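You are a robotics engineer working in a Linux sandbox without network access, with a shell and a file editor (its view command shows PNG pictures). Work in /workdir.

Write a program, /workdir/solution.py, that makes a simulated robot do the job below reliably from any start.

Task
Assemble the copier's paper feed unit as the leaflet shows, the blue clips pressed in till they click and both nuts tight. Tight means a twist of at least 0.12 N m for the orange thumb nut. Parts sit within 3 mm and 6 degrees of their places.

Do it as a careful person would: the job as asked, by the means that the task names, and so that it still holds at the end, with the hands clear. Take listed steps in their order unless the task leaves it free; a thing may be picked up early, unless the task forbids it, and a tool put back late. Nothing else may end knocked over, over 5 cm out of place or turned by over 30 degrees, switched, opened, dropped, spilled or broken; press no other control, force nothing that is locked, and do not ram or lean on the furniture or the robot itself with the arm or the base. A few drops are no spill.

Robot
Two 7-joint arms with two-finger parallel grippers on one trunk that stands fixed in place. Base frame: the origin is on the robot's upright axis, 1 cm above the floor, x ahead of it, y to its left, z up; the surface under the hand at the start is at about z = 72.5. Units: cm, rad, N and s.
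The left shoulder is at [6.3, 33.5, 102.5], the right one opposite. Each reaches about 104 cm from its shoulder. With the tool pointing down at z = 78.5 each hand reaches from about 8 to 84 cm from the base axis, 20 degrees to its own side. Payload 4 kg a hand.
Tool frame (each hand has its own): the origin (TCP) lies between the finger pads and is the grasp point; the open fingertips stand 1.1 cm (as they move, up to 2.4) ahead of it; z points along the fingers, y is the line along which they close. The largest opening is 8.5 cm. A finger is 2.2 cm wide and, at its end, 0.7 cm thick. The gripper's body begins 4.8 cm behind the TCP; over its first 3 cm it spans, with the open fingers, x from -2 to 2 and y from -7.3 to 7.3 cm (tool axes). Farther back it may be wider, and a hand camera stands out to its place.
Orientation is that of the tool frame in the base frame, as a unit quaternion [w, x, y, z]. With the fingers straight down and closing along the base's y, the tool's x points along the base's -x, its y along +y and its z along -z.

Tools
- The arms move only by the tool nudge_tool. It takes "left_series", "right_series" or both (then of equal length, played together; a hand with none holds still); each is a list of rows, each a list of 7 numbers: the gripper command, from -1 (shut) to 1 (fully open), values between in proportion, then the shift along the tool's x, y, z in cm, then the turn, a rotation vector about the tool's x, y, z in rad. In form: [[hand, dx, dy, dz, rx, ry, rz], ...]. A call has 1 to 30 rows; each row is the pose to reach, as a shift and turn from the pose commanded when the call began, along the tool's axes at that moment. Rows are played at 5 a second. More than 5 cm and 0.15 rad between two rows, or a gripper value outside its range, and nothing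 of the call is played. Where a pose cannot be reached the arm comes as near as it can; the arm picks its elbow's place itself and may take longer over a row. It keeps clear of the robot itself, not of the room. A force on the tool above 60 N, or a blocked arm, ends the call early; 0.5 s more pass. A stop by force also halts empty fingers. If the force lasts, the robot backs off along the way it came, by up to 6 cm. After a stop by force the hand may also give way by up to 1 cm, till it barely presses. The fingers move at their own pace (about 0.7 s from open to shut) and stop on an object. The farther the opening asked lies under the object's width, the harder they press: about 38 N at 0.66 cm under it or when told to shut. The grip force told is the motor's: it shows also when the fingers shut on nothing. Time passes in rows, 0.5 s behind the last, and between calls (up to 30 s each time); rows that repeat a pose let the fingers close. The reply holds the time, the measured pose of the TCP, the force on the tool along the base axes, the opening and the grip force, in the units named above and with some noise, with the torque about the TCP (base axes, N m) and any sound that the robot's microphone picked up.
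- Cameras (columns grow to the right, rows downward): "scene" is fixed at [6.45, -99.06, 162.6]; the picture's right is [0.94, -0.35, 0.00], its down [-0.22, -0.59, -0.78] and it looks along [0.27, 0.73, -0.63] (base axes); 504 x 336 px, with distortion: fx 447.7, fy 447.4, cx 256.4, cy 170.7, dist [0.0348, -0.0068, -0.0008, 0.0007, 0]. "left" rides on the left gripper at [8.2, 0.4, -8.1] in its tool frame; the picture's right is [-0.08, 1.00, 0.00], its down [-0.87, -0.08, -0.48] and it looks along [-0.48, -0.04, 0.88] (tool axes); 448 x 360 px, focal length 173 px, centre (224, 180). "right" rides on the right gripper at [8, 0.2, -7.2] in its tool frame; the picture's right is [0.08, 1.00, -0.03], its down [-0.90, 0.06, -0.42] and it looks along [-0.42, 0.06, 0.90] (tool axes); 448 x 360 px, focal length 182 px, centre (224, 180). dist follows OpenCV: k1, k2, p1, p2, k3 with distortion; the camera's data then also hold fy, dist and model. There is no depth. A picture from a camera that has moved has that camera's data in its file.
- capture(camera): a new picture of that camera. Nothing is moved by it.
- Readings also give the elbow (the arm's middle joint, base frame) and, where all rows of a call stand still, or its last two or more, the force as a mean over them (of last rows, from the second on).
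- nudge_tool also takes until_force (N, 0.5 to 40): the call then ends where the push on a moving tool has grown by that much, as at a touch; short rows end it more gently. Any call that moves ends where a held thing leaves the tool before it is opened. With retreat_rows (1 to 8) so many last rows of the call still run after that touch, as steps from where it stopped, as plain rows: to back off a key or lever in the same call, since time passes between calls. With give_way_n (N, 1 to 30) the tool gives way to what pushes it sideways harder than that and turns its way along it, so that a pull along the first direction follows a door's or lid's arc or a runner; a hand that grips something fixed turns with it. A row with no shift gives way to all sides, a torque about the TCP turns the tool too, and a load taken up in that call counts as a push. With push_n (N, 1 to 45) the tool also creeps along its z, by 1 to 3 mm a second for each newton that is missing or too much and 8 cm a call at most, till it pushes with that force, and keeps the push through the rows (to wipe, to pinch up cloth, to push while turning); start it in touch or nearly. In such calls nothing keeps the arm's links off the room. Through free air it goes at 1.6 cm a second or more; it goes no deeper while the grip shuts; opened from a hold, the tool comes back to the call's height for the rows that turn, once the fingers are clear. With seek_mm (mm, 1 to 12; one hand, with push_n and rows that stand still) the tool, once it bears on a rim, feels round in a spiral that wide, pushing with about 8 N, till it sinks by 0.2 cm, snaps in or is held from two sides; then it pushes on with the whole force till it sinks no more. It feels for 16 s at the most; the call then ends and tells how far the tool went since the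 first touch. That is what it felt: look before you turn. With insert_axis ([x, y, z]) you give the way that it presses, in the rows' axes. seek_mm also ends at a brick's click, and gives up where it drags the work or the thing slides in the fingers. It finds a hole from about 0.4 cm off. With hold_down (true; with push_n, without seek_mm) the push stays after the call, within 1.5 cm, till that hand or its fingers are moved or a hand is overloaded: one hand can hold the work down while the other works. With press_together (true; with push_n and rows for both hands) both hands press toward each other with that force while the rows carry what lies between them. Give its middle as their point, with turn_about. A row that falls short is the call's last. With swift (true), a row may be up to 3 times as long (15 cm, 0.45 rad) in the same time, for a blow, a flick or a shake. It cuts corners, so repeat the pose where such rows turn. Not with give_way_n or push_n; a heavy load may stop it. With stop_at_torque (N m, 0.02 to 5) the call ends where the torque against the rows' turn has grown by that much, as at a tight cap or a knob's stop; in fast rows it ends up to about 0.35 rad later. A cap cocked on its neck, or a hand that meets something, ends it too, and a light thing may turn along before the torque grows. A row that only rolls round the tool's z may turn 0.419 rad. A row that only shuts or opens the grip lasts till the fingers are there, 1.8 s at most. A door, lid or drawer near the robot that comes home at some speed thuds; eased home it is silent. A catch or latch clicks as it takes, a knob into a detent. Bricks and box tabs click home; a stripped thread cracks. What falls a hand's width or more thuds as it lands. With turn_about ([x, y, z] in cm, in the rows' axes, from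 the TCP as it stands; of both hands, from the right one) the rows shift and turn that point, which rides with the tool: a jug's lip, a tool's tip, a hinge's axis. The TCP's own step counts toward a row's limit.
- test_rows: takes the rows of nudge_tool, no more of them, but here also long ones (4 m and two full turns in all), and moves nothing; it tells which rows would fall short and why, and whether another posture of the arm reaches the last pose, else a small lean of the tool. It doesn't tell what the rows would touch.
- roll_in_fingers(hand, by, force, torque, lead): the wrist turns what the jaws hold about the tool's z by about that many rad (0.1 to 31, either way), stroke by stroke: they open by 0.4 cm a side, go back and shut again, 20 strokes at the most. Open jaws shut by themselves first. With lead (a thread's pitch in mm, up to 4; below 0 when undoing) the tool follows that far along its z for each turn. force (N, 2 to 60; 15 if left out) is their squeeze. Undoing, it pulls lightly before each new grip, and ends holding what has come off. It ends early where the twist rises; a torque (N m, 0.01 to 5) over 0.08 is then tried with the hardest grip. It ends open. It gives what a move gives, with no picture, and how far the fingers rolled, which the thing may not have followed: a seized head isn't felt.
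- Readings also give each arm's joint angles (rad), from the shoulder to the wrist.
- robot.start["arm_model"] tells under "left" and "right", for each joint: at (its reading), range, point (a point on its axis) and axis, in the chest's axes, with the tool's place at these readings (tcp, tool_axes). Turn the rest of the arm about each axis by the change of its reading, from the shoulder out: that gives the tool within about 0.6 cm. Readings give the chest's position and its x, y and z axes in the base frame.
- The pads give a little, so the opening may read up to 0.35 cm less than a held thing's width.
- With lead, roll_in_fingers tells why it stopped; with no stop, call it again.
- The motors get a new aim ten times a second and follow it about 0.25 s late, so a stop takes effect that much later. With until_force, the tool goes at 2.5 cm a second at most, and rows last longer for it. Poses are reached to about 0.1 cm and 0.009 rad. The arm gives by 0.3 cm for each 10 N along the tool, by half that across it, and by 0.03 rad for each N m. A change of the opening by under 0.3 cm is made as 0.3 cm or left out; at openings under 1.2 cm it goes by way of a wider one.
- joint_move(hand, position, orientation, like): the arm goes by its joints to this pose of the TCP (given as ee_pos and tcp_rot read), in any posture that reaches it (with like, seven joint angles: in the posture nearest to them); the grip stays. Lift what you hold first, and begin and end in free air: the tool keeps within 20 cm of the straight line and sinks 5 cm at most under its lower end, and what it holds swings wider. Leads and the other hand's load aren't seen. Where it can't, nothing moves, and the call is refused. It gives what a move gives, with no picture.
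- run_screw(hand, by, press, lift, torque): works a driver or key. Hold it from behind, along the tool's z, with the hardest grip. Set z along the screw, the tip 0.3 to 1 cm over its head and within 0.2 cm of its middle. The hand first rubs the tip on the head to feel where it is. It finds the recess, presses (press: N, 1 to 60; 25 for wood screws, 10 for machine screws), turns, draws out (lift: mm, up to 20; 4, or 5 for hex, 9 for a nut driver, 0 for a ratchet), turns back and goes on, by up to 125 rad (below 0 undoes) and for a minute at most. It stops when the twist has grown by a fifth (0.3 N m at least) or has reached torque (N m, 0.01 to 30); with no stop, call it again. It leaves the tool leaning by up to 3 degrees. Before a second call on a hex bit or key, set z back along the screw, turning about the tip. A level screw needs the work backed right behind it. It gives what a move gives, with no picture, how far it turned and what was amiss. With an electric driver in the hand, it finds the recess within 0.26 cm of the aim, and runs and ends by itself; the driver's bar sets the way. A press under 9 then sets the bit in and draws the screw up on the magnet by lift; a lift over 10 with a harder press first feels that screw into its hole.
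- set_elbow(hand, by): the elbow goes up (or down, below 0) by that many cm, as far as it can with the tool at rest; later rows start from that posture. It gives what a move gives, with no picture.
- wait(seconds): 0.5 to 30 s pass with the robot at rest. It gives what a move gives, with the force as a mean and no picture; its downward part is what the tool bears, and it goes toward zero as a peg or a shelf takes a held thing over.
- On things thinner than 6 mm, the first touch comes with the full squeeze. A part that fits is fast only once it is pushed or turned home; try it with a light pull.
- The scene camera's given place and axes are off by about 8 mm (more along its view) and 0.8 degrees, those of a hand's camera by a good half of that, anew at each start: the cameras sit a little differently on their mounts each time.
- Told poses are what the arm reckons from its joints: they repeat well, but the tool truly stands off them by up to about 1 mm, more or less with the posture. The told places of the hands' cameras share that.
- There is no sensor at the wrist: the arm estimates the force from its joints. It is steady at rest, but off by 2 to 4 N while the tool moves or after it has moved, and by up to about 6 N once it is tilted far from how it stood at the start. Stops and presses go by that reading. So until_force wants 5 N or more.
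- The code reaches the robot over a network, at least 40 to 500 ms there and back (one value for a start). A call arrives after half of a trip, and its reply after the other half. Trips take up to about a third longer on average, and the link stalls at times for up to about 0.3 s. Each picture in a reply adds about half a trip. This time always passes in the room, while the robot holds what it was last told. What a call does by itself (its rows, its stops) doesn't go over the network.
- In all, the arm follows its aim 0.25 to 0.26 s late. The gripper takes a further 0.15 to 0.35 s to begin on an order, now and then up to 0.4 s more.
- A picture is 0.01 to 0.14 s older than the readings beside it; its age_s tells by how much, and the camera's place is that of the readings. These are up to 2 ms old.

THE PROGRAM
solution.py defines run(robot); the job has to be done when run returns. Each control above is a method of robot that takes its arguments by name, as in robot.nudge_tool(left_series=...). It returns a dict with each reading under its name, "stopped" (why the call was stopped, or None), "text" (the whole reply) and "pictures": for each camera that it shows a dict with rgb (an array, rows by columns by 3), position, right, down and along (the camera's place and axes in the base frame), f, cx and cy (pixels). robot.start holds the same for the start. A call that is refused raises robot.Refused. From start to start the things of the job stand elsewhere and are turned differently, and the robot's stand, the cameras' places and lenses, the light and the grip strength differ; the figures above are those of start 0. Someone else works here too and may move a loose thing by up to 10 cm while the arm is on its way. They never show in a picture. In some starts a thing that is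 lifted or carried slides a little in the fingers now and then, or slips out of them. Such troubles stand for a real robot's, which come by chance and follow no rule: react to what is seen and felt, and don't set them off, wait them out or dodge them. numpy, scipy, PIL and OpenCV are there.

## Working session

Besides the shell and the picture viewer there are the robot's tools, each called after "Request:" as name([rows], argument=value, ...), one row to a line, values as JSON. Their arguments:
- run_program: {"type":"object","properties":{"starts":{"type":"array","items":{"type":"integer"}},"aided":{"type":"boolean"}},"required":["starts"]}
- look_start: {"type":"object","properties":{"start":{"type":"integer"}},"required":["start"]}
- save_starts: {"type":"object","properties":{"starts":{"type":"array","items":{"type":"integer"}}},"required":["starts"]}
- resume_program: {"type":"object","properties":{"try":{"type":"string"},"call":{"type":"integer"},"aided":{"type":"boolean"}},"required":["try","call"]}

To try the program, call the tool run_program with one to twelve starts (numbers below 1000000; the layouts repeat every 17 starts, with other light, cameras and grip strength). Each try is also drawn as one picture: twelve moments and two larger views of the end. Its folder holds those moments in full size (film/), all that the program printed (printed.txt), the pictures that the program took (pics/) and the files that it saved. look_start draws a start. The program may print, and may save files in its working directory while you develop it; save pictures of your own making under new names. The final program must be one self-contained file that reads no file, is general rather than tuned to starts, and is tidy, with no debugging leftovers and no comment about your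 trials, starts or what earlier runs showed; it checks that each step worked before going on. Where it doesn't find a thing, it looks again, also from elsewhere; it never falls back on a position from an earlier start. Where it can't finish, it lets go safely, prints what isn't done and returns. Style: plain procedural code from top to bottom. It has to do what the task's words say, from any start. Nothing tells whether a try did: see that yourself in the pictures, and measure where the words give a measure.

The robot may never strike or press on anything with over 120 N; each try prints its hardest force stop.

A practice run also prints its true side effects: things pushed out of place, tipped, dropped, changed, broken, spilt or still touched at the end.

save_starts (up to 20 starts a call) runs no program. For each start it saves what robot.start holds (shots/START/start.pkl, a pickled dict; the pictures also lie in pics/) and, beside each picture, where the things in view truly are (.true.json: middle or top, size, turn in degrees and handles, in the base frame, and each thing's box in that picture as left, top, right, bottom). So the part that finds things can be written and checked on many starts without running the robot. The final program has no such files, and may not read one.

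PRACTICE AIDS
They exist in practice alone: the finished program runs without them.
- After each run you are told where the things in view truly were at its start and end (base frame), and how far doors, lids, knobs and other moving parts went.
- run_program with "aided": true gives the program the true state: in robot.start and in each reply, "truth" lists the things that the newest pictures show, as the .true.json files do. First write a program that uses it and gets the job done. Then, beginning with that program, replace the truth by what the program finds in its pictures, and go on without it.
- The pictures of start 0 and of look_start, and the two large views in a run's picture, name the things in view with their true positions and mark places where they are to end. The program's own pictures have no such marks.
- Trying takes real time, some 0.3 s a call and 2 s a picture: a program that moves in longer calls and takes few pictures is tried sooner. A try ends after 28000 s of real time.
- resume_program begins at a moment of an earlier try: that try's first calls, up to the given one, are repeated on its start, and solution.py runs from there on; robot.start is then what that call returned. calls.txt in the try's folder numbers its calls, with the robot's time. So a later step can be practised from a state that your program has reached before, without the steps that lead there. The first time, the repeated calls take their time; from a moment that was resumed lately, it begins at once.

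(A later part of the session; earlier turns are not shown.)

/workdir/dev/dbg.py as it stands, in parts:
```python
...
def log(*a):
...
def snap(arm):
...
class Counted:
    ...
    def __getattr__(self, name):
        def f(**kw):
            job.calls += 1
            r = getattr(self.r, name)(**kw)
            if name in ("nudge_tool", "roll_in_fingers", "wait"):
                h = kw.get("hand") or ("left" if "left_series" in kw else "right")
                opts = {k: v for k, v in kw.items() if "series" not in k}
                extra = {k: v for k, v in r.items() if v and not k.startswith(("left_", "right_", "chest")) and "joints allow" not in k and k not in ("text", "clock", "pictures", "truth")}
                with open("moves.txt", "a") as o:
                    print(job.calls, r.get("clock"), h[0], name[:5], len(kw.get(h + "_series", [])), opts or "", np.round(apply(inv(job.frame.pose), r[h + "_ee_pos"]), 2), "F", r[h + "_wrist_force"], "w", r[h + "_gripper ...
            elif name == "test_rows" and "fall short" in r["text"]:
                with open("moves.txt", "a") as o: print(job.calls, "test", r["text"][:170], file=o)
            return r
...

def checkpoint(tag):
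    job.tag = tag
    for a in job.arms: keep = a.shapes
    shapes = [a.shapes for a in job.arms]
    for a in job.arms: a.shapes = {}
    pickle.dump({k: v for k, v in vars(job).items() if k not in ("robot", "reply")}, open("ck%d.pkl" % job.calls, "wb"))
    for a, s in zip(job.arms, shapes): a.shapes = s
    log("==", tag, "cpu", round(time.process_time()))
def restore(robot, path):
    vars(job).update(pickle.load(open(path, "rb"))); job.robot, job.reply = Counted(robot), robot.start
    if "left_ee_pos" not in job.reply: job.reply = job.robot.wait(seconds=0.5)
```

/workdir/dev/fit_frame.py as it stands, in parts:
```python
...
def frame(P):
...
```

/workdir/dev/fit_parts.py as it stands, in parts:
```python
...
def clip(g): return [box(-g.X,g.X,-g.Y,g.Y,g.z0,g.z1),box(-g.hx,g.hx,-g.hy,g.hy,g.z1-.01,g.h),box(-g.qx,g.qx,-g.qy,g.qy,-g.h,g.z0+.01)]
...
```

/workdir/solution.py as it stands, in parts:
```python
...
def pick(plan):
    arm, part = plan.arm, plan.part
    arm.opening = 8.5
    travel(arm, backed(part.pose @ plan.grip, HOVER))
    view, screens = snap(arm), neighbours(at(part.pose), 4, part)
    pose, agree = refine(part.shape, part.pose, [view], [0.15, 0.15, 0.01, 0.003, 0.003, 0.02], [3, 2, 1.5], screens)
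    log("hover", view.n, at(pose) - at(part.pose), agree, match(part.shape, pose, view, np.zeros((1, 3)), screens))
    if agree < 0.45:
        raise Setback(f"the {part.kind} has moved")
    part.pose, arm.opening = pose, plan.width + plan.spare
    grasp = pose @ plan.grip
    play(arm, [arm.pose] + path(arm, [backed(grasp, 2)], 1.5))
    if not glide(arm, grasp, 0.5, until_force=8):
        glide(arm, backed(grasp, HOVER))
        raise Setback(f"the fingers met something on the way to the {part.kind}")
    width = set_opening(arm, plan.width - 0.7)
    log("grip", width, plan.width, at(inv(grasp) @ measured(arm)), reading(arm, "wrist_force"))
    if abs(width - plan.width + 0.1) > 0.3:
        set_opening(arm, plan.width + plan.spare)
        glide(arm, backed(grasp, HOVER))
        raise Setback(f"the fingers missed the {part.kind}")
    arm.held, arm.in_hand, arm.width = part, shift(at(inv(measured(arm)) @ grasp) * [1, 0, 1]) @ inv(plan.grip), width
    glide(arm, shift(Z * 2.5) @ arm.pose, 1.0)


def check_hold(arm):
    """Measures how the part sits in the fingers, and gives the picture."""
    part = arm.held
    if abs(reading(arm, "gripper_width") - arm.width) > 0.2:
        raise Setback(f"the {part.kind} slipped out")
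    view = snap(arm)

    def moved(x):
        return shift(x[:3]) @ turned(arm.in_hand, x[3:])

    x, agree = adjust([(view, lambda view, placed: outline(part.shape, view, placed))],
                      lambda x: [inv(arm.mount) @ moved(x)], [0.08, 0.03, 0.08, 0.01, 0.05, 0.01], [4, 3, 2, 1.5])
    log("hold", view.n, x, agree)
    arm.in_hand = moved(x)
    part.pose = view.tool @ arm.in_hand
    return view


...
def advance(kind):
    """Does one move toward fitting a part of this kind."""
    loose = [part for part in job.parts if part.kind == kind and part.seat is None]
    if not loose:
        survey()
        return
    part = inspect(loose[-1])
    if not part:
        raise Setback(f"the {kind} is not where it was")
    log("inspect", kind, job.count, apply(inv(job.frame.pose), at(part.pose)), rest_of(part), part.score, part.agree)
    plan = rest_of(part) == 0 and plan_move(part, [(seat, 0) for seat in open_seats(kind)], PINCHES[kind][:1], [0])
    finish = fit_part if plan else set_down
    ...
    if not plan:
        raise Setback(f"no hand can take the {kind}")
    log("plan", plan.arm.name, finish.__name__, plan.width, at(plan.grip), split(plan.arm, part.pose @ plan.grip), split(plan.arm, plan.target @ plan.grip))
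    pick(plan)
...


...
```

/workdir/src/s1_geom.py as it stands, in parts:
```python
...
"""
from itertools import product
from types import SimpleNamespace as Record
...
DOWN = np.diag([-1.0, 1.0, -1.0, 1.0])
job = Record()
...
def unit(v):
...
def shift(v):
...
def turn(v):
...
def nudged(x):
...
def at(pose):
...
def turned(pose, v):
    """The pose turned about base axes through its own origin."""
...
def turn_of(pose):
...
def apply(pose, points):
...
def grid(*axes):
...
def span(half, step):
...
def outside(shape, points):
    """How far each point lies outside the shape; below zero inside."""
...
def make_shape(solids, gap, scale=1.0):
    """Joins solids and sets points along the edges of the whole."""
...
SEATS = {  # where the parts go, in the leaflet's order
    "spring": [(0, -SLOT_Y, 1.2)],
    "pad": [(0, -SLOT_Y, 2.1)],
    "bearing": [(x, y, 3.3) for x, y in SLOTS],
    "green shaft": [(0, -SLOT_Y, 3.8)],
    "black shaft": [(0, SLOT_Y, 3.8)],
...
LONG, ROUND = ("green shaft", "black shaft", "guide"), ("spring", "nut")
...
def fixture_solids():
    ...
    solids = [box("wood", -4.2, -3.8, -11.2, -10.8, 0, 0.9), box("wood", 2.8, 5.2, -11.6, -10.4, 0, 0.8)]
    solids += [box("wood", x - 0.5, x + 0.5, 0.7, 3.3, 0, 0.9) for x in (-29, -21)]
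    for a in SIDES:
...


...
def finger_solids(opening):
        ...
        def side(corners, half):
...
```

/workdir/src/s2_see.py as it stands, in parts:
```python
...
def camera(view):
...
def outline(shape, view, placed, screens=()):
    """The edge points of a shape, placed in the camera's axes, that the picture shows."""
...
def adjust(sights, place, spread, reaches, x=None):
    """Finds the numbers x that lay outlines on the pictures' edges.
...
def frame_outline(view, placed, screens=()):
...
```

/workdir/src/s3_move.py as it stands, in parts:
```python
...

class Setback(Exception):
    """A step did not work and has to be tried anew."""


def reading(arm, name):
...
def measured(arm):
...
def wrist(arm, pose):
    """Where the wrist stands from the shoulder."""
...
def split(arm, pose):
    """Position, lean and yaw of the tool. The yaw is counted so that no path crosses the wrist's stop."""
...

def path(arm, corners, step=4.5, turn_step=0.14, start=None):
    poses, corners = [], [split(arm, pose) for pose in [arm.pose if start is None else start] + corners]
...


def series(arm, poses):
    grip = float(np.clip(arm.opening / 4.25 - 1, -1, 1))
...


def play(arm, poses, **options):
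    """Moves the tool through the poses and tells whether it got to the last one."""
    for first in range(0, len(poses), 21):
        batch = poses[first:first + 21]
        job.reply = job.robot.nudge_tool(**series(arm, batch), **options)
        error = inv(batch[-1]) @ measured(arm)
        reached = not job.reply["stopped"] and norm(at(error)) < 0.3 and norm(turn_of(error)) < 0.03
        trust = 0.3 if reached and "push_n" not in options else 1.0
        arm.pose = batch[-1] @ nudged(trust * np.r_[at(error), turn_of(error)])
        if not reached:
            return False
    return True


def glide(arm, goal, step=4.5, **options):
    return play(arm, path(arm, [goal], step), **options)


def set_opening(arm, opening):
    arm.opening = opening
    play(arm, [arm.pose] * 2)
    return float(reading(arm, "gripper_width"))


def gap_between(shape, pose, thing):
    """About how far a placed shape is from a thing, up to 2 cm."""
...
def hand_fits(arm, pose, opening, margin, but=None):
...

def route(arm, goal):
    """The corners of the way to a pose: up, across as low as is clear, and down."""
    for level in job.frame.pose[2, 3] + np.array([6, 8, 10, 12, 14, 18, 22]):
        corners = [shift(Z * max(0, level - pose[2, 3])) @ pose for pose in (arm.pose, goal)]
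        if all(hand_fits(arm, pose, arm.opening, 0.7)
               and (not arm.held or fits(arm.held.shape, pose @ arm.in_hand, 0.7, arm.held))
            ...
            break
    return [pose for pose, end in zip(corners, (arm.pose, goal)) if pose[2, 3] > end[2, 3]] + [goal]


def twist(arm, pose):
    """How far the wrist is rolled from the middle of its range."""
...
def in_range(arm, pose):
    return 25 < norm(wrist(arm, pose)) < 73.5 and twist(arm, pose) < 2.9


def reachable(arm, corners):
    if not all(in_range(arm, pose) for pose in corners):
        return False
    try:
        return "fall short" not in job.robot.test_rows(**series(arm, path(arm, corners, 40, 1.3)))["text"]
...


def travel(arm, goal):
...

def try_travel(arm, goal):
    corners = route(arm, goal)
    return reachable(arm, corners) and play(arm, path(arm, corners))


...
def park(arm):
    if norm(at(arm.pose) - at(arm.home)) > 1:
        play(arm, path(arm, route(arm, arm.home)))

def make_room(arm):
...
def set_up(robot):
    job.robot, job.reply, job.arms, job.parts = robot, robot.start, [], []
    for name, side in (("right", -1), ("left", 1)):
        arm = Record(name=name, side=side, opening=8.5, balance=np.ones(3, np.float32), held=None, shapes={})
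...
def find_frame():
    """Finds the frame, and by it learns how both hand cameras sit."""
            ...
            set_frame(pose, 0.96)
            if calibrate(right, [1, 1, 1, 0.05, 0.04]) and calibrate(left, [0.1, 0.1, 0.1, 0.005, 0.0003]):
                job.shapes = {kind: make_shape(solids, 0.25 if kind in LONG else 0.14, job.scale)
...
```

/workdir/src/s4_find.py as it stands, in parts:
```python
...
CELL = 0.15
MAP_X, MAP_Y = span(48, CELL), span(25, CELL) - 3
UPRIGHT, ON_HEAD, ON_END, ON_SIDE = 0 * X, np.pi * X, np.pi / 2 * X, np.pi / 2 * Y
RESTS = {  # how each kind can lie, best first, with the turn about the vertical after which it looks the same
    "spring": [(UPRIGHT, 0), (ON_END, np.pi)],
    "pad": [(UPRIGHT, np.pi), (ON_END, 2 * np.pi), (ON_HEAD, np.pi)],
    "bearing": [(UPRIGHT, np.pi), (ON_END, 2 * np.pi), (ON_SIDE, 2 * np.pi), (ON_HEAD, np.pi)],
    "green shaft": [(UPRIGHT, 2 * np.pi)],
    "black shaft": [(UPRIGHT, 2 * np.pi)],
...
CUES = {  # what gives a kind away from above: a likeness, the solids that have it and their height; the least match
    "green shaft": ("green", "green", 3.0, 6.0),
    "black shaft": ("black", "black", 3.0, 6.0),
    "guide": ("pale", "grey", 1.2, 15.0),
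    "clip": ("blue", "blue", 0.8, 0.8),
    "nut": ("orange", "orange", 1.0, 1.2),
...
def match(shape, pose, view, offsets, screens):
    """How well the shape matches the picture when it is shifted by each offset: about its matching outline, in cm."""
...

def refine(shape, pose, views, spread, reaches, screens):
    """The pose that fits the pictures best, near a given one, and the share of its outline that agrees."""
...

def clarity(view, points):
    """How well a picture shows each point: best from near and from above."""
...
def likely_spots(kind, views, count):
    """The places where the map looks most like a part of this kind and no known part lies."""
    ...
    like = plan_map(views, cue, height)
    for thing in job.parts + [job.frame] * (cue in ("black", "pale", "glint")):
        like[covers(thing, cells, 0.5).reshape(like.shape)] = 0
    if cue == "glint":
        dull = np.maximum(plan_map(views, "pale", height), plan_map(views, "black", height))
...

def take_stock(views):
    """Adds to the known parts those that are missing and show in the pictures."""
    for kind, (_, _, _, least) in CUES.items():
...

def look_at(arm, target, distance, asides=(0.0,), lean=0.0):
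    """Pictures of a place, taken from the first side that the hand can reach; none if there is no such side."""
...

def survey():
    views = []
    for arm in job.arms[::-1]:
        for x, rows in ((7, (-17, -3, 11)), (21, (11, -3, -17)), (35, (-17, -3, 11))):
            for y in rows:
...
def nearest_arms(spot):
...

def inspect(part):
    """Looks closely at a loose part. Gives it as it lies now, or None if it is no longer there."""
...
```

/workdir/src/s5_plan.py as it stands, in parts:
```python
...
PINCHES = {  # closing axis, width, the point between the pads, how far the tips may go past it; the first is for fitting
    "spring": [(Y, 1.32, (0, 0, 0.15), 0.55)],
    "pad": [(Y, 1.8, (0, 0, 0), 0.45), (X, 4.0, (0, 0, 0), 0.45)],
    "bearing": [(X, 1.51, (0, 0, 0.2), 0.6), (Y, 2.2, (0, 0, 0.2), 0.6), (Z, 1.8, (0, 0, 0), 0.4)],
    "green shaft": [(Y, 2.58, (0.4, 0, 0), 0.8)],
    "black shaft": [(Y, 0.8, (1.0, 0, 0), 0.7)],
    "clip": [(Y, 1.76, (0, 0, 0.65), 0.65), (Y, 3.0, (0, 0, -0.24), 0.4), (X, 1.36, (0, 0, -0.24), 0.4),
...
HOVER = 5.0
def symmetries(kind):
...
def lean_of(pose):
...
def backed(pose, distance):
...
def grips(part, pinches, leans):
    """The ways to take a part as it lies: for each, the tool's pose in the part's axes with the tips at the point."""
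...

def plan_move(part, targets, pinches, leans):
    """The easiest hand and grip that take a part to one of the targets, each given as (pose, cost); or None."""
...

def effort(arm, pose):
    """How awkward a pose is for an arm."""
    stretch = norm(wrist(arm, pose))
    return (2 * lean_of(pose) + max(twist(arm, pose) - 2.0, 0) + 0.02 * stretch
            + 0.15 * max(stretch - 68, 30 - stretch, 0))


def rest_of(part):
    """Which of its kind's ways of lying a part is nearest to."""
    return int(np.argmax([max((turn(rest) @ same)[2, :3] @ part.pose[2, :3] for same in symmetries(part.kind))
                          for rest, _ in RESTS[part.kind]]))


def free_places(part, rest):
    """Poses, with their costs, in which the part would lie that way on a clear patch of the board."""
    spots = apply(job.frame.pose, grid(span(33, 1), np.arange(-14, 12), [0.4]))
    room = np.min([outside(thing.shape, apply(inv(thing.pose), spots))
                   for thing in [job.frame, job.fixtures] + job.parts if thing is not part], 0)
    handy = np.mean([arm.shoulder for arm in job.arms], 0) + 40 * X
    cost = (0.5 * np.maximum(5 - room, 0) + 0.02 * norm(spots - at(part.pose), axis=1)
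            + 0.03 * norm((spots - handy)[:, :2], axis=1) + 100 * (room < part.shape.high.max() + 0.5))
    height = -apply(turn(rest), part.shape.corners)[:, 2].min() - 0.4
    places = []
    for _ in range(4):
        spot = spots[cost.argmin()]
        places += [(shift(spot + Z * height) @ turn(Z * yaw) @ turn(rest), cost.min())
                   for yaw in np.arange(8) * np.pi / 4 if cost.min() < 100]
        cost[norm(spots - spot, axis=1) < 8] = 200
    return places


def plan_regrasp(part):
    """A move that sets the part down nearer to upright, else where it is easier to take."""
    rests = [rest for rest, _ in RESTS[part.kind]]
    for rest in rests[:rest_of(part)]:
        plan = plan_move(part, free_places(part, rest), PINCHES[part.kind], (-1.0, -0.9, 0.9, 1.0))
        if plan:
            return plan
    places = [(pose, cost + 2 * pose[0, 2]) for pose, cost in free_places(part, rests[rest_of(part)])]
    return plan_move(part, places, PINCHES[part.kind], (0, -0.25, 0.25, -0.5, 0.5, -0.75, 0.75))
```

```bash
cd /workdir
python - <<'EOF'
p='/workdir/src/s1_geom.py'; t=open(p).read()
t=t.replace("0.7, 3.3, 0, 0.9) for x in (-29, -21)]","0.6, 3.2, 0, 0.9) for x in (-29.2, -19.6)]")
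open(p,'w').write(t)

p='/workdir/src/s3_move.py'; t=open(p).read()
a=t.index('def path('); b=t.index('def series(')
t=t[:a]+'''def eased(arm, pose):
    """The pose, moved level where the wrist would be too near the shoulder or too far from it."""
    out = wrist(arm, pose)
    near, far = np.sqrt(np.maximum(np.square(WRIST_RANGE) - out[2] ** 2, 0))
    return shift(unit(out * [1, 1, 0]) * (np.clip(norm(out[:2]), near, far) - norm(out[:2]))) @ pose


def path(arm, corners, step=4.5, turn_step=0.14, start=None):
    """Poses at most a step apart that lead through the corners."""
    poses, corners = [], [split(arm, pose) for pose in [arm.pose if start is None else start] + corners]
    for a, b in zip(corners, corners[1:]):
        least = int(max(norm(b[:3] - a[:3]) / step, abs(b[6] - a[6]) / turn_step)) + 1
        for count in range(least, least + 60):
            leg = [nudged(x) @ turn(Z * x[6]) @ DOWN for x in np.linspace(a, b, count + 1)]
            leg[1:-1] = [eased(arm, pose) for pose in leg[1:-1]]
            moves = inv(leg[:-1]) @ leg[1:]
            if all(norm(at(move)) <= step and np.trace(move) >= 2 + 2 * np.cos(turn_step) for move in moves):
                break
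        poses += leg[1:]
    return poses


'''+t[b:]
t=t.replace('''class Setback(''','''WRIST_RANGE = 25.0, 73.0


class Setback(''')
t=t.replace("    return 25 < norm(wrist(arm, pose)) < 73.5 and twist(arm, pose) < 2.9","    return WRIST_RANGE[0] + 0.3 < norm(wrist(arm, pose)) < WRIST_RANGE[1] - 0.3 and twist(arm, pose) < 2.9")
a=t.index('def play('); b=t.index('def glide(')
t=t[:a]+'''def play(arm, poses, **options):
    """Moves the tool through the poses and tells whether it got to the last one."""
    for first in range(0, len(poses), 21):
        batch = poses[first:first + 21]
        job.reply = job.robot.nudge_tool(**series(arm, batch), **options)
        job.sounds += str(job.reply.get("heard") or "")
        stopped, error = job.reply["stopped"] or "", inv(batch[-1]) @ measured(arm)
        reached = not stopped and norm(at(error)) < 0.4 and norm(turn_of(error)) < 0.04
        if "row's line" in stopped and len(batch) > 1:
            way = unit(at(batch[-1]) - at(batch[-2]))
            arm.pose = shift(way * (way @ (at(measured(arm)) - at(batch[-1])))) @ batch[-1]
        elif reached and "push_n" not in options:
            arm.pose = batch[-1] @ nudged(0.25 * np.r_[at(error), turn_of(error)] * (norm(at(error)) < 0.15))
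        else:
            arm.pose = measured(arm)
        if arm.held and reading(arm, "gripper_width") < arm.width - 0.25:
            raise Setback(f"the {arm.held.kind} slipped")
        if not reached:
            return False
    return True


'''+t[b:]
t=t.replace('''    return [pose for pose, end in zip(corners, (arm.pose, goal)) if pose[2, 3] > end[2, 3]] + [goal]''','''    return [pose for pose, end in zip(corners, (start, goal)) if pose[2, 3] > end[2, 3]] + [goal]''')
t=t.replace('''def route(arm, goal):
    """The corners of the way to a pose: up, across as low as is clear, and down."""
''','''def route(arm, start, goal):
    """The corners of the way to a pose: up, across as low as is clear, and down."""
''').replace("corners = [shift(Z * max(0, level - pose[2, 3])) @ pose for pose in (arm.pose, goal)]","corners = [eased(arm, shift(Z * max(0, level - pose[2, 3])) @ pose) for pose in (start, goal)]")
t=t.replace('route(arm, goal)','route(arm, arm.pose, goal)').replace('route(arm, arm.home)','route(arm, arm.pose, arm.home)')
t=t.replace("hand_fits(arm, pose, arm.opening, 0.7)","hand_fits(arm, pose, arm.width if arm.held else arm.opening, 0.7)")
t=t.replace('''    if not all(in_range(arm, pose) for pose in corners):
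        return False
    try:''','''    try:''')
t=t.replace('''def try_travel(arm, goal):
    corners = route(arm, arm.pose, goal)
    return reachable(arm, corners) and play(arm, path(arm, corners))''','''def try_travel(arm, goal):
    corners = in_range(arm, goal) and route(arm, arm.pose, goal)
    return corners and reachable(arm, corners) and play(arm, path(arm, corners))''')
t=t.replace("job.robot, job.reply, job.arms, job.parts = robot, robot.start, [], []","job.robot, job.reply, job.arms, job.parts, job.sounds, job.setbacks = robot, robot.start, [], [], \"\", 0")
t=t.replace("0.005, 0.0003]","0.005, 0.001]")
open(p,'w').write(t)

p='/workdir/src/s4_find.py'; t=open(p).read()
t=t.replace("span(48, CELL)","span(54, CELL)")
a=t.index('def refine('); b=t.index('def clarity(')
t=t[:a]+'''def refine(shape, pose, views, spread, reaches=(3, 2, 1.5), screens=()):
    """The pose near a given one that fits the pictures best, its match, and the share of its outline that agrees."""
    def moved(x):
        return shift(x[:3]) @ turned(pose, x[3:])

    def trace(view, placed):
        return outline(shape, view, placed, screens)

    to_cameras = [inv(camera(view)) for view in views]
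    x, agree = adjust([(view, trace) for view in views], lambda x: to_cameras @ moved(x), spread, reaches)
    score = np.mean([match(shape, moved(x), view, np.zeros((1, 3)), screens) for view in views])
    return Record(pose=moved(x), score=score, agree=agree.mean())


def best(fits):
    return max(fits, key=lambda fit: fit.score)


def neighbours(spot, radius, but=None):
    """The frame and the known parts near a spot."""
    return [thing for thing in [job.frame] + job.parts if thing is not but
            and outside(thing.shape, apply(inv(thing.pose), [spot]))[0] < radius]


def sweep(shape, poses, views, offsets, screens=()):
    """Each pose, shifted by the offset at which it matches best."""
    scores = [sum(match(shape, pose, view, offsets, screens) for view in views) for pose in poses]
    return [Record(pose=shift(offsets[s.argmax()]) @ pose, score=s.max()) for pose, s in zip(poses, scores)]


def recognise(kind, spot, views, radius=1.0):
    """The best way to explain the pictures by a part of this kind that rests near the spot."""
    shape, screens, board = job.shapes[kind], neighbours(spot, 4), job.frame.pose[2, 3]
    offsets = grid(span(radius, 0.1), span(radius, 0.1), np.arange(-0.6, 1.1, 0.2))
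    guesses = []
    for rest, period in RESTS[kind]:
        middle = shift([spot[0], spot[1], board - apply(turn(rest), shape.corners)[:, 2].min()])
        count = int(period / max(0.22 / shape.high.max(), 0.05)) + 1
        tried = sweep(shape, [middle @ turn(Z * k * period / count) @ turn(rest) for k in range(count)], views,
                      offsets, screens)
        guesses += [t for k, t in enumerate(tried) if t is best([t, tried[k - 1], tried[(k + 1) % count]])]
    guesses = sorted(guesses, key=lambda guess: -guess.score)[:4]
    flat = best(refine(shape, guess.pose, views, [0.3, 0.3, 0.2, 1e-4, 1e-4, 0.2], (4, 3, 2, 1.5), screens)
                for guess in guesses)
    tilts = [turn(Z * k * np.pi / 3)[:3, 0] * 0.35 / shape.high.max() for k in range(6)]
    guesses += sweep(shape, [turned(guess.pose, tilt) for guess in guesses for tilt in tilts], views,
                     grid(*[span(0.4, 0.1)] * 3), screens)
    leaning = best(refine(shape, guess.pose, views, [0.3] * 6, (4, 3, 2, 2, 1.5), screens)
                   for guess in sorted(guesses, key=lambda guess: -guess.score)[:3])
    fit = leaning if leaning.score > 1.1 * flat.score + 0.2 else flat
    return Record(kind=kind, shape=shape, seat=None, **vars(fit))


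'''+t[b:]
a=t.index('def take_stock('); b=t.index('def look_at(')
t=t[:a]+'''def clearest(views, spot):
    ranked = sorted(((clarity(view, spot[None])[0], view) for view in views), key=lambda pair: -pair[0])
    return [view for clear, view in ranked[:3] if clear >= 0.1 * ranked[0][0]]


def take_stock(views, spots=None):
    """Adds to the known parts those that are missing and show in the pictures."""
    for kind, (_, _, _, least) in CUES.items():
        missing = len(SEATS[kind]) - sum(part.kind == kind for part in job.parts)
        if missing and views:
            found = [recognise(kind, spot, clearest(views, spot))
                     for spot in spots or likely_spots(kind, views, missing + 2)]
            for part in sorted(found, key=lambda part: -part.score):
                if missing and part.score > least and not neighbours(at(part.pose), 0.25):
                    job.parts.append(part)
                    missing -= 1
            log("stock", kind, [round(float(p.score), 1) for p in found], missing)


'''+t[b:]
t=t.replace('''    for thing in job.parts + [job.frame] * (cue in ("black", "pale", "glint")):
        like[''','''    for thing in job.parts + [job.frame] * (cue in ("black", "pale", "glint")):
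        if thing is job.frame or thing.seat is None or thing.kind == kind:
            like[''')
t=t.replace('''def survey():
    views = []
''','''def survey():
    """Finds all the loose parts anew."""
    views = []
''').replace('''22)
    take_stock(views)''','''22)
    job.parts = [part for part in job.parts if part.seat is not None]
    take_stock(views)''')
a=t.index('def inspect(')
t=t[:a]+'''def look_closely(spot, distance, aside):
    """Two pictures of a spot, by the nearer hand if it can."""
    for arm, farther in product(nearest_arms(spot), (0, 3, 7)):
        views = look_at(arm, spot, distance + farther, (-aside, aside))
        if views:
            return views
    return []


def loose(kind):
    return [part for part in job.parts if part.kind == kind and part.seat is None]


def forget(part):
    job.parts, job.last_seen = [other for other in job.parts if other is not part], at(part.pose)


def inspect(part):
    """Looks closely at a loose part and gives it as it lies now."""
    views = look_closely(at(part.pose), 15.5 + 0.3 * part.shape.high.max(), 0.15 if part.kind == "spring" else 0.28)
    forget(part)
    seen = views and recognise(part.kind, at(part.pose), views)
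    log("inspect", part.kind, job.count, seen and (apply(inv(job.frame.pose), at(seen.pose)).round(2).tolist(), rest_of(seen), round(float(np.degrees(np.arccos(seen.pose[2, 2])))), round(float(seen.score), 1), round(float(seen.agree), 2), truly(seen)))
    if not seen or seen.score < CUES[part.kind][3]:
        raise Setback(f"the {part.kind} is not where it was")
    job.parts.append(seen)
    return seen


def search(kind):
    """Looks for a missing part: round where it was last seen, then everywhere, then closely inside the frame."""
    spot = job.last_seen * [1, 1, 0] + Z * job.frame.pose[2, 3]
    if job.setbacks < 3:
        take_stock([view for ahead in (-6, 6) for view in look_closely(spot + X * ahead, 23, 0.25)])
    if not loose(kind):
        survey()
    if not loose(kind):
        views = [view for spot in apply(job.frame.pose, grid([-7, 7], [-6, 0], [0]))
                 for view in look_closely(spot, 21, 0.2)]
        take_stock(views, list(apply(job.frame.pose, grid(span(12, 2), span(4, 2), [1]))))
    if not loose(kind):
        raise Setback(f"no {kind} is to be seen")


'''
open(p,'w').write(t)

p='/workdir/src/s5_plan.py'; t=open(p).read()
a=t.index('def plan_move('); b=t.index('def rest_of(')
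t=t[:a]+'''def effort(arm, pose):
    """How awkward a pose is for an arm."""
    stretch = norm(wrist(arm, pose))
    return (2 * lean_of(pose) + max(twist(arm, pose) - 2.0, 0) + 0.02 * stretch
            + 0.15 * max(stretch - 68, 32 - stretch, 0))


def bites(arm, part, grip):
    """The tool's poses in the part's axes, deepest first, at which the open fingers find room round it."""
    fingers, found = make_shape(finger_solids(grip.width + 0.1), 0.4), []
    if hand_fits(arm, backed(part.pose @ grip.pose, HOVER - grip.depth), 8.5, 0.4):
        for depth, aside in product(np.arange(grip.depth, 0.05, -0.07), (0, -0.3, 0.3, -0.6, 0.6)):
            pose = grip.pose @ shift([aside, 0, depth])
            if gap_between(fingers, part.pose @ pose, part) > 0.04:
                found += [(abs(aside) / 2 - depth - spare / 3, pose, spare) for spare in (1.0, 0.5)]
    return (bite for _, *bite in sorted(found, key=lambda bite: bite[0])
            if hand_fits(arm, part.pose @ bite[0], grip.width + bite[1], 0.1, part))


def plan_move(part, targets, pinches, leans):
    """The easiest hand and grip that take a part to one of the targets, each given as (pose, cost); or None."""
    options, chance = [], np.random.default_rng(job.setbacks)
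    for arm, grip in product(job.arms, grips(part, pinches, leans)):
        start = part.pose @ grip.pose
        if in_range(arm, start) and in_range(arm, backed(start, HOVER)):
            ends = [(cost, pose @ same) for pose, cost in targets for same in symmetries(part.kind)]
            ends = [(cost + effort(arm, end @ grip.pose) + 0.1 * norm(turn_of(inv(part.pose) @ end)), end)
                    for cost, end in ends if lean_of(end @ grip.pose) < 1.1 and in_range(arm, end @ grip.pose)]
            ends = sorted(ends, key=lambda end: end[0])[:24]
            if ends:
                cost = grip.cost + effort(arm, start) + ends[0][0] + 0.5 * max(job.setbacks - 1, 0) * chance.random()
                options.append((cost, arm, grip, [end for _, end in ends]))
    tests = 0
    for _, arm, grip, ends in sorted(options, key=lambda option: option[0]):
        clear = ((pose, spare, end) for pose, spare in bites(arm, part, grip) for end in ends
                 if hand_fits(arm, end @ pose, grip.width + 0.6, 0.1, part))
        for pose, spare, end in islice(clear, 2 if tests < 24 else 0):
            start, tests = part.pose @ pose, tests + 1
            laden = Record(**{**vars(arm), "held": part, "in_hand": inv(pose), "width": grip.width})
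            make_room(arm)
            if reachable(arm, route(arm, arm.pose, backed(start, HOVER)) + [start] + route(laden, start, end @ pose)):
                return Record(arm=arm, part=part, grip=pose, width=grip.width, spare=spare, target=end)


'''+t[b:]
a=t.index('def plan_regrasp(')
t=t[:a]+'''def plan_righting(part):
    """A move that sets the part down nearer to upright."""
    for rest, _ in RESTS[part.kind][:rest_of(part)]:
        plan = plan_move(part, free_places(part, rest), PINCHES[part.kind], (-1.0, -0.9, -0.55, 0.55, 0.9, 1.0))
        if plan:
            return plan


def plan_shifting(part):
    """A move that sets the part down the same way up where it is easier to take, with its top to one side."""
    places = [(pose, cost + 3 * abs(pose[0, 2]) + (norm(at(pose) - at(part.pose)) < 4))
              for pose, cost in free_places(part, RESTS[part.kind][rest_of(part)][0])]
    return plan_move(part, places, PINCHES[part.kind], (0, -0.25, 0.25, -0.5, 0.5, -0.75, 0.75))


'''
open(p,'w').write(t)
p='/workdir/src/s1_geom.py'; t=open(p).read()
t=t.replace("from itertools import product","from itertools import islice, product")
open(p,'w').write(t)
EOF
cat > src/s6_job.py <<'EOF'
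# ---------------------------------------------------------------- taking and fitting a part

ENTRY = {"spring": 0.8, "pad": 0.5, "bearing": 2.4, "green shaft": 1.05, "black shaft": 1.05, "clip": 0.54,
         "guide": 1.25, "nut": 0.84}  # how far above its seat a part can first touch
THREAD = 0.5  # how far a nut is screwed down
NUT_TORQUE = 0.2


def pick(plan):
    arm, part = plan.arm, plan.part
    arm.opening = 8.5
    travel(arm, backed(part.pose @ plan.grip, HOVER))
    seen = refine(part.shape, part.pose, [snap(arm)], [0.15, 0.15, 0.005, 1e-4, 1e-4, 0.02],
                  screens=neighbours(at(part.pose), 4, part))
    log("hover", job.count, at(seen.pose) - at(part.pose), seen.agree, seen.score / part.score)
    if seen.agree < 0.55 * part.agree or norm(at(seen.pose) - at(part.pose)) > 0.4:
        raise Setback(f"the {part.kind} has moved")
    part.pose, arm.opening = seen.pose, plan.width + plan.spare
    grasp = part.pose @ plan.grip
    play(arm, [arm.pose] + path(arm, [backed(grasp, 2.5)], 1.5))
    if not glide(arm, grasp, 0.5, until_force=8) and norm(at(measured(arm)) - at(grasp)) > 0.2:
        raise Setback(f"the fingers met something beside the {part.kind}")
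    width = set_opening(arm, 0)
    log("grip", width, plan.width, float(reading(arm, "gripper_force")))
    if not -0.35 < width - plan.width < 0.15 or width < 0.2:
        set_opening(arm, max(width + 0.4, plan.width + plan.spare))
        raise Setback(f"the fingers missed the {part.kind}")
    arm.held, arm.width, arm.taken_from = part, width, part.pose
    arm.in_hand = shift(at(inv(measured(arm)) @ grasp) * [1, 0, 1]) @ inv(plan.grip)
    glide(arm, shift(Z * 1.5) @ arm.pose, 0.8)


def check_hold(arm):
    """Measures how the part sits in the fingers, and gives the picture."""
    part, view = arm.held, snap(arm)
    in_tool = [Record(**{**vars(view), "tool": np.eye(4)})]
    firm = refine(part.shape, arm.in_hand, in_tool, [0.012, 0.012, 0.012, 0.002, 0.002, 0.002])
    guesses = sweep(part.shape, [turned(arm.in_hand, Y * a / part.shape.high.max()) for a in span(0.9, 0.15)],
                    in_tool, grid(span(0.8, 0.05), [0], span(0.8, 0.05)))
    slid = best(refine(part.shape, guess.pose, in_tool, [0.2, 0.012, 0.2, 0.002, 0.2, 0.002], (4, 3, 2, 1.5))
                for guess in sorted(guesses, key=lambda guess: -guess.score)[:3])
    fit = slid if slid.score > 1.2 * firm.score + 0.7 and slid.agree > firm.agree + 0.1 else firm
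    log("hold", view.n, *[(at(f.pose - arm.in_hand).round(2).tolist(), round(float(turn_of(f.pose @ inv(arm.in_hand))[1]), 2), round(float(f.score), 1), round(float(f.agree), 2)) for f in (firm, slid)], "SLID" if fit is slid else "", truly(Record(**{**vars(part), "pose": view.tool @ fit.pose})))
    arm.in_hand, part.pose = fit.pose, view.tool @ fit.pose
    return view


def aim(arm, seat):
    """The tool's pose that puts the held part in its seat, by one picture of both the part and the frame."""
    view, screens = check_hold(arm), neighbours(at(job.frame.pose), 12, job.frame)

    def moved(x):
        return shift(at(seat)) @ nudged(x) @ shift(-at(seat))

    x, agree = adjust([(view, lambda view, placed: frame_outline(view, placed, screens))],
                      lambda x: [inv(camera(view)) @ moved(x) @ job.frame.pose], [0.1] * 3 + [0.002, 0.002, 0.005],
                      (4, 3, 2, 1.5))
    log("frame", x, agree)
    goal = moved(x * (agree[0] > 0.4)) @ seat @ inv(arm.in_hand)
    if not hand_fits(arm, goal, arm.width, -0.05):
        raise Setback(f"the {arm.held.kind} sits badly in the fingers")
    return goal


def lower(arm, goal):
    """Goes down toward the goal till something bears, and gives the height left."""
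    glide(arm, shift(-Z * 0.35) @ goal, 0.15, until_force=6)
    log("lowered", at(measured(arm)) - at(goal))
    return measured(arm)[2, 3] - goal[2, 3]


def feel_in(arm, goal, enough):
    """Lowers the held part. While it bears on a rim, it circles under a light push till it sinks in."""
    height = lower(arm, goal)
    for radius in (0.06, 0.1, 0.14, 0.18, 0.23, 0.28):
        if height < enough:
            break
        play(arm, [shift([radius * np.cos(a), radius * np.sin(a), height - 0.18]) @ goal for a in np.arange(10) * 0.7])
        log("ring", radius, at(measured(arm)) - at(goal), reading(arm, "wrist_force"))
        if measured(arm)[2, 3] - goal[2, 3] < height - 0.07:
            glide(arm, shift(Z * (height - 0.2)) @ goal)
            height = lower(arm, goal)
    return height < enough


def let_go(arm):
    arm.held.pose, arm.held = measured(arm) @ arm.in_hand, None
    set_opening(arm, arm.width + 0.6)
    glide(arm, backed(arm.pose, HOVER), 1.0)


def press_clip(arm):
    for force in (25, 45, 45):
        if not any(sound in job.sounds for sound in ("snap", "click")):
            play(arm, [arm.pose] * 10, push_n=force)
            log("push", force, job.sounds)
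    if not any(sound in job.sounds for sound in ("snap", "click")):
        raise Setback("the clip did not click")


def tighten_nut(arm, goal):
    """Runs the nut down its stud and tightens it."""
    rolled = 0.0
    for _ in range(10):
        job.reply = job.robot.roll_in_fingers(hand=arm.name, by=31, torque=NUT_TORQUE, lead=0.8)
        rolled += job.reply["fingers rolled"]
        arm.pose, arm.opening = measured(arm), arm.width + 0.8
        log("roll", rolled, at(measured(arm)) - at(goal), job.reply["stopped"], job.reply.get("heard"))
        if "rose to the torque" in (job.reply["stopped"] or ""):
            return
        glide(arm, shift(Z * max(THREAD - rolled * 0.08 / (2 * np.pi), 0.1)) @ goal)
    raise Setback("the nut did not come tight")


def sits(part, views):
    """Whether the pictures show a part in its seat."""
    seen = refine(part.shape, part.seat, views, [0.05] * 3 + [0.01] * 3, screens=neighbours(at(part.seat), 12, part))
    log("sits", part.kind, job.count, at(seen.pose) - at(part.seat), seen.score, seen.agree, truly(part))
    return seen.agree > 0.35 and norm(at(seen.pose) - at(part.seat)) < 0.35


def fit_part(plan):
    arm, part = plan.arm, plan.part
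    entry, job.sounds = ENTRY[part.kind] * job.scale, ""
    for _ in range(2):
        travel(arm, shift(Z * (entry + 1.5)) @ plan.target @ inv(arm.in_hand))
        goal = aim(arm, plan.target)
        glide(arm, shift(Z * (entry + 0.5)) @ goal, 0.5)
        goal = aim(arm, plan.target)
        glide(arm, shift(Z * (entry + 0.25)) @ goal)
        if feel_in(arm, goal, THREAD + 0.15 if part.kind == "nut" else 0.25):
            break
        glide(arm, shift(Z * (entry + 1.5)) @ goal, 0.5)
    else:
        raise Setback(f"the {part.kind} did not go in")
    if part.kind == "clip":
        press_clip(arm)
    if part.kind == "nut":
        tighten_nut(arm, goal)
    let_go(arm)
    part.pose = part.seat = plan.target
    if not sits(part, [snap(arm)]) and not sits(part, look_closely(at(part.seat), 16, 0.2) or [snap(arm)]):
        forget(part)
        raise Setback(f"the {part.kind} is not in its seat")


def set_down(arm, place):
    travel(arm, shift(Z * 1.5) @ place @ inv(arm.in_hand))
    check_hold(arm)
    goal = place @ inv(arm.in_hand)
    glide(arm, shift(Z * 0.6) @ goal, 0.5)
    if lower(arm, goal) > 0.2:
        lower(arm, goal)
    let_go(arm)


def recover(arm):
    """Frees a hand after a setback: what it holds goes back where it lay, and what it lost counts as missing."""
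    try:
        if arm.held and reading(arm, "gripper_width") > 0.2:
            glide(arm, shift(Z * 3) @ arm.pose, 1.0)
            set_down(arm, arm.taken_from)
    except (Setback, job.robot.Refused):
        pass
    if arm.held:
        part, arm.held = arm.held, None
        part.pose = measured(arm) @ arm.in_hand
        forget(part)
        if reading(arm, "gripper_width") > 0.2:
            glide(arm, shift(Z * (job.frame.pose[2, 3] - part.pose[2, 3])) @ arm.pose, 0.3, until_force=6)
        set_opening(arm, arm.width + 0.6)
    if arm.pose[2, 3] < job.frame.pose[2, 3] + 12:
        glide(arm, backed(arm.pose, 3), 1.0)


# ---------------------------------------------------------------- the job

def open_seats(kind):
    seats = [job.frame.pose @ shift(job.scale * np.array(place)) for place in SEATS[kind]]
    taken = [at(part.seat) for part in job.parts if part.seat is not None]
    return [seat for seat in seats if all(norm(at(seat) - place) > 0.1 for place in taken)]


def advance(kind):
    """Fits one part of this kind, or makes one move that is needed before that."""
    if not loose(kind):
        search(kind)
    part = inspect(loose(kind)[-1 - job.setbacks // 2 % len(loose(kind))])
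    seats = [(seat, 0.05 * norm(at(seat) - at(part.pose))) for seat in open_seats(kind)]
    plan = rest_of(part) == 0 and plan_move(part, seats, PINCHES[kind][:1], (0, -0.2, 0.2))
    if plan:
        log("plan fit", plan.arm.name, at(inv(plan.grip)), split(plan.arm, part.pose @ plan.grip)[3:], split(plan.arm, plan.target @ plan.grip)[3:])
        pick(plan)
        fit_part(plan)
        return
    plan = plan_righting(part) or plan_shifting(part)
    for other in neighbours(at(part.pose), 3.5, part):
        if not plan and other.seat is None and other.kind not in LONG:
            plan = plan_shifting(inspect(other))
    if not plan:
        raise Setback(f"no hand can take the {kind}")
    log("plan move", plan.part.kind, plan.arm.name, plan.width, at(inv(plan.grip)), split(plan.arm, plan.part.pose @ plan.grip)[3:], split(plan.arm, plan.target @ plan.grip))
    pick(plan)
    set_down(plan.arm, plan.target)


def assemble():
    """Fits the parts in the leaflet's order, and stops at the first kind that cannot be fitted."""
    job.last_seen = at(job.frame.pose)
    survey()
    for kind in SEATS:
        for _ in range(12 + 6 * len(SEATS[kind])):
            if not open_seats(kind) or job.setbacks > 8:
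                break
            checkpoint(kind)
            try:
                advance(kind)
                job.setbacks = 0
            except (Setback, job.robot.Refused) as setback:
                log("SETBACK", setback)
                job.setbacks, job.trouble = job.setbacks + 1, setback
                for arm in job.arms:
                    recover(arm)
        if open_seats(kind):
            return


def run(robot):
    set_up(robot)
    if not find_frame():
        print("Nothing is done: the feed unit's frame was not found.")
        return
    assemble()
    for arm in job.arms:
        park(arm)
    left = [f"{len(open_seats(kind))} x {kind}" for kind in SEATS if open_seats(kind)]
    print(f"Not fitted: {', '.join(left)} ({job.trouble})." if left else "The feed unit is assembled.")
EOF
python - <<'EOF'
p='/workdir/dev/dbg.py'; t=open(p).read()
t=t.replace('''and k not in ("text", "clock", "pictures", "truth")}''','''and k not in ("text", "clock", "pictures", "truth") and not k.startswith("stopped ")}
                if "as was asked" in extra.get("stopped", ""): extra["stopped"] = "touch"''')
a=t.index('def checkpoint(')
t=t[:a]+'''def checkpoint(tag):
    job.tag = tag
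    log("==", tag, "cpu", round(time.process_time()))
NAMES={'pad spring':'spring','cork separation pad':'pad','white bearing':'bearing','green pick roller shaft':'green shaft','black transport roller shaft':'black shaft','paper guide':'guide','blue bearing clip':'clip','orange thumb nut':'nut'}
def truly(p):
    mid = apply(p.pose, (p.shape.low + p.shape.high) / 2)
    ts = [t for t in job.truth if NAMES.get(t["name"]) == p.kind]
    if not ts: return "T?"
    t = min(ts, key=lambda t: norm(t["centre"] - mid))
    return "T%s t%d" % ((t["centre"] - mid).round(1).tolist(), t["tilt"])
_survey, _run = survey, run
def survey():
    tag, job.tag = job.tag, "survey"; _survey(); job.tag = tag
def run(robot):
    _run(Counted(robot))
    log("END", [k for k in SEATS if open_seats(k)])
    if "extra" in globals(): extra()
'''
open(p,'w').write(t)
p='/workdir/src/s3_move.py'; t=open(p).read()
t=t.replace('''job.robot, job.reply, job.arms, job.parts, job.sounds, job.setbacks = robot, robot.start, [], [], "", 0''','''job.robot, job.reply, job.arms, job.parts = robot, robot.start, [], []
    job.sounds, job.setbacks, job.trouble = "", 0, "it took too many moves"''')
open(p,'w').write(t)
EOF
cat > dev/x4.py <<'EOF'
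_tn = tighten_nut
def tighten_nut(arm, goal):
    job.nut = arm, goal
    _tn(arm, goal)
def extra():
    if open_seats("nut"): return
    arm, goal = job.nut
    arm.opening = 3
    travel(arm, shift(Z * 3) @ goal); glide(arm, goal, 0.5); set_opening(arm, 0)
    o = []
    for k in range(22):
        play(arm, [arm.pose @ turn(Z * (0 if k == 0 else 0.01 if k < 8 else 0.04 if k < 16 else 0.14))] * 2)
        snap(arm); ts = [t["yaw"] for t in job.truth if "nut" in t["name"] and norm(t["centre"] - at(goal)) < 4]
        o.append("%.2f/%s%s" % (reading(arm, "wrist_torque")[2], ts and int(ts[0]), job.reply.get("heard") or ""))
    log("TORQUE", *o)
    set_opening(arm, 3); glide(arm, backed(arm.pose, 8))
EOF
./build.sh dev/dbg.py dev/x4.py; cd dev; python t_plan.py ../runs/009_start13 | grep "regr\|runs\|stock\|None" > /tmp/o1 & python t_plan.py ../runs/009_start8 | grep "regr\|runs\|stock\|None\|spring"; wait; cat /tmp/o1
```

```text
1440 solution.py
stock green shaft [13.9, 14.2, 11.8] 0
stock black shaft [13.4, -6.8, -7.9] 0
stock guide [38.9, 3.8, 2.3] 0
stock clip [2.8, 2.9, 3.9, 3.6, 3.8, 3.2] 0
stock nut [3.0, 2.9, 0.5, 0.6] 0
stock pad [11.5, 5.9, 4.3] 0
stock bearing [7.5, 7.2, 7.2, 0.9, 6.1, 2.1] 0
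stock spring [2.6, 0.6, 0.3] 0
../runs/009_start8 15 26.95616865158081
stock green shaft [12.5, 12.7, 5.2] 0
stock black shaft [16.1, -6.1, -6.5] 0
stock guide [31.4, 8.6, 6.1] 0
stock clip [3.5, 3.4, 1.7, 3.4, 3.4, 3.1] 0
stock nut [3.5, 3.1, 0.9, 0.8] 0
stock pad [9.4, 9.6, 7.3] 0
stock bearing [4.4, 8.3, 6.4, 5.9, 0.6, 2.7] 0
stock spring [2.1, 1.7, 1.8] 0
../runs/009_start13 15 26.272656440734863Traceback (most recent call last):
  File "/workdir/dev/t_plan.py", line 11, in <module>
    plan=rest_of(p)==0 and plan_move(p,[(s,0) for s in open_seats(p.kind)],PINCHES[p.kind][:1],[0]); how='direct' if plan else 'regrasp'
                           ~~~~~~~~~^^^^^^^^^^^^^^^^^^^^^^^^^^^^^^^^^^^^^^^^^^^^^^^^^^^^^^^^^^^^^^^
  File "/workdir/src/s5_plan.py", line 70, in plan_move
    options, chance = [], np.random.default_rng(job.setbacks)
                                                ^^^^^^^^^^^^
AttributeError: 'types.SimpleNamespace' object has no attribute 'setbacks'
Traceback (most recent call last):
  File "/workdir/dev/t_plan.py", line 11, in <module>
    plan=rest_of(p)==0 and plan_move(p,[(s,0) for s in open_seats(p.kind)],PINCHES[p.kind][:1],[0]); how='direct' if plan else 'regrasp'
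                           ~~~~~~~~~^^^^^^^^^^^^^^^^^^^^^^^^^^^^^^^^^^^^^^^^^^^^^^^^^^^^^^^^^^^^^^^
  File "/workdir/src/s5_plan.py", line 70, in plan_move
    options, chance = [], np.random.default_rng(job.setbacks)
                                                ^^^^^^^^^^^^
AttributeError: 'types.SimpleNamespace' object has no attribute 'setbacks'
```

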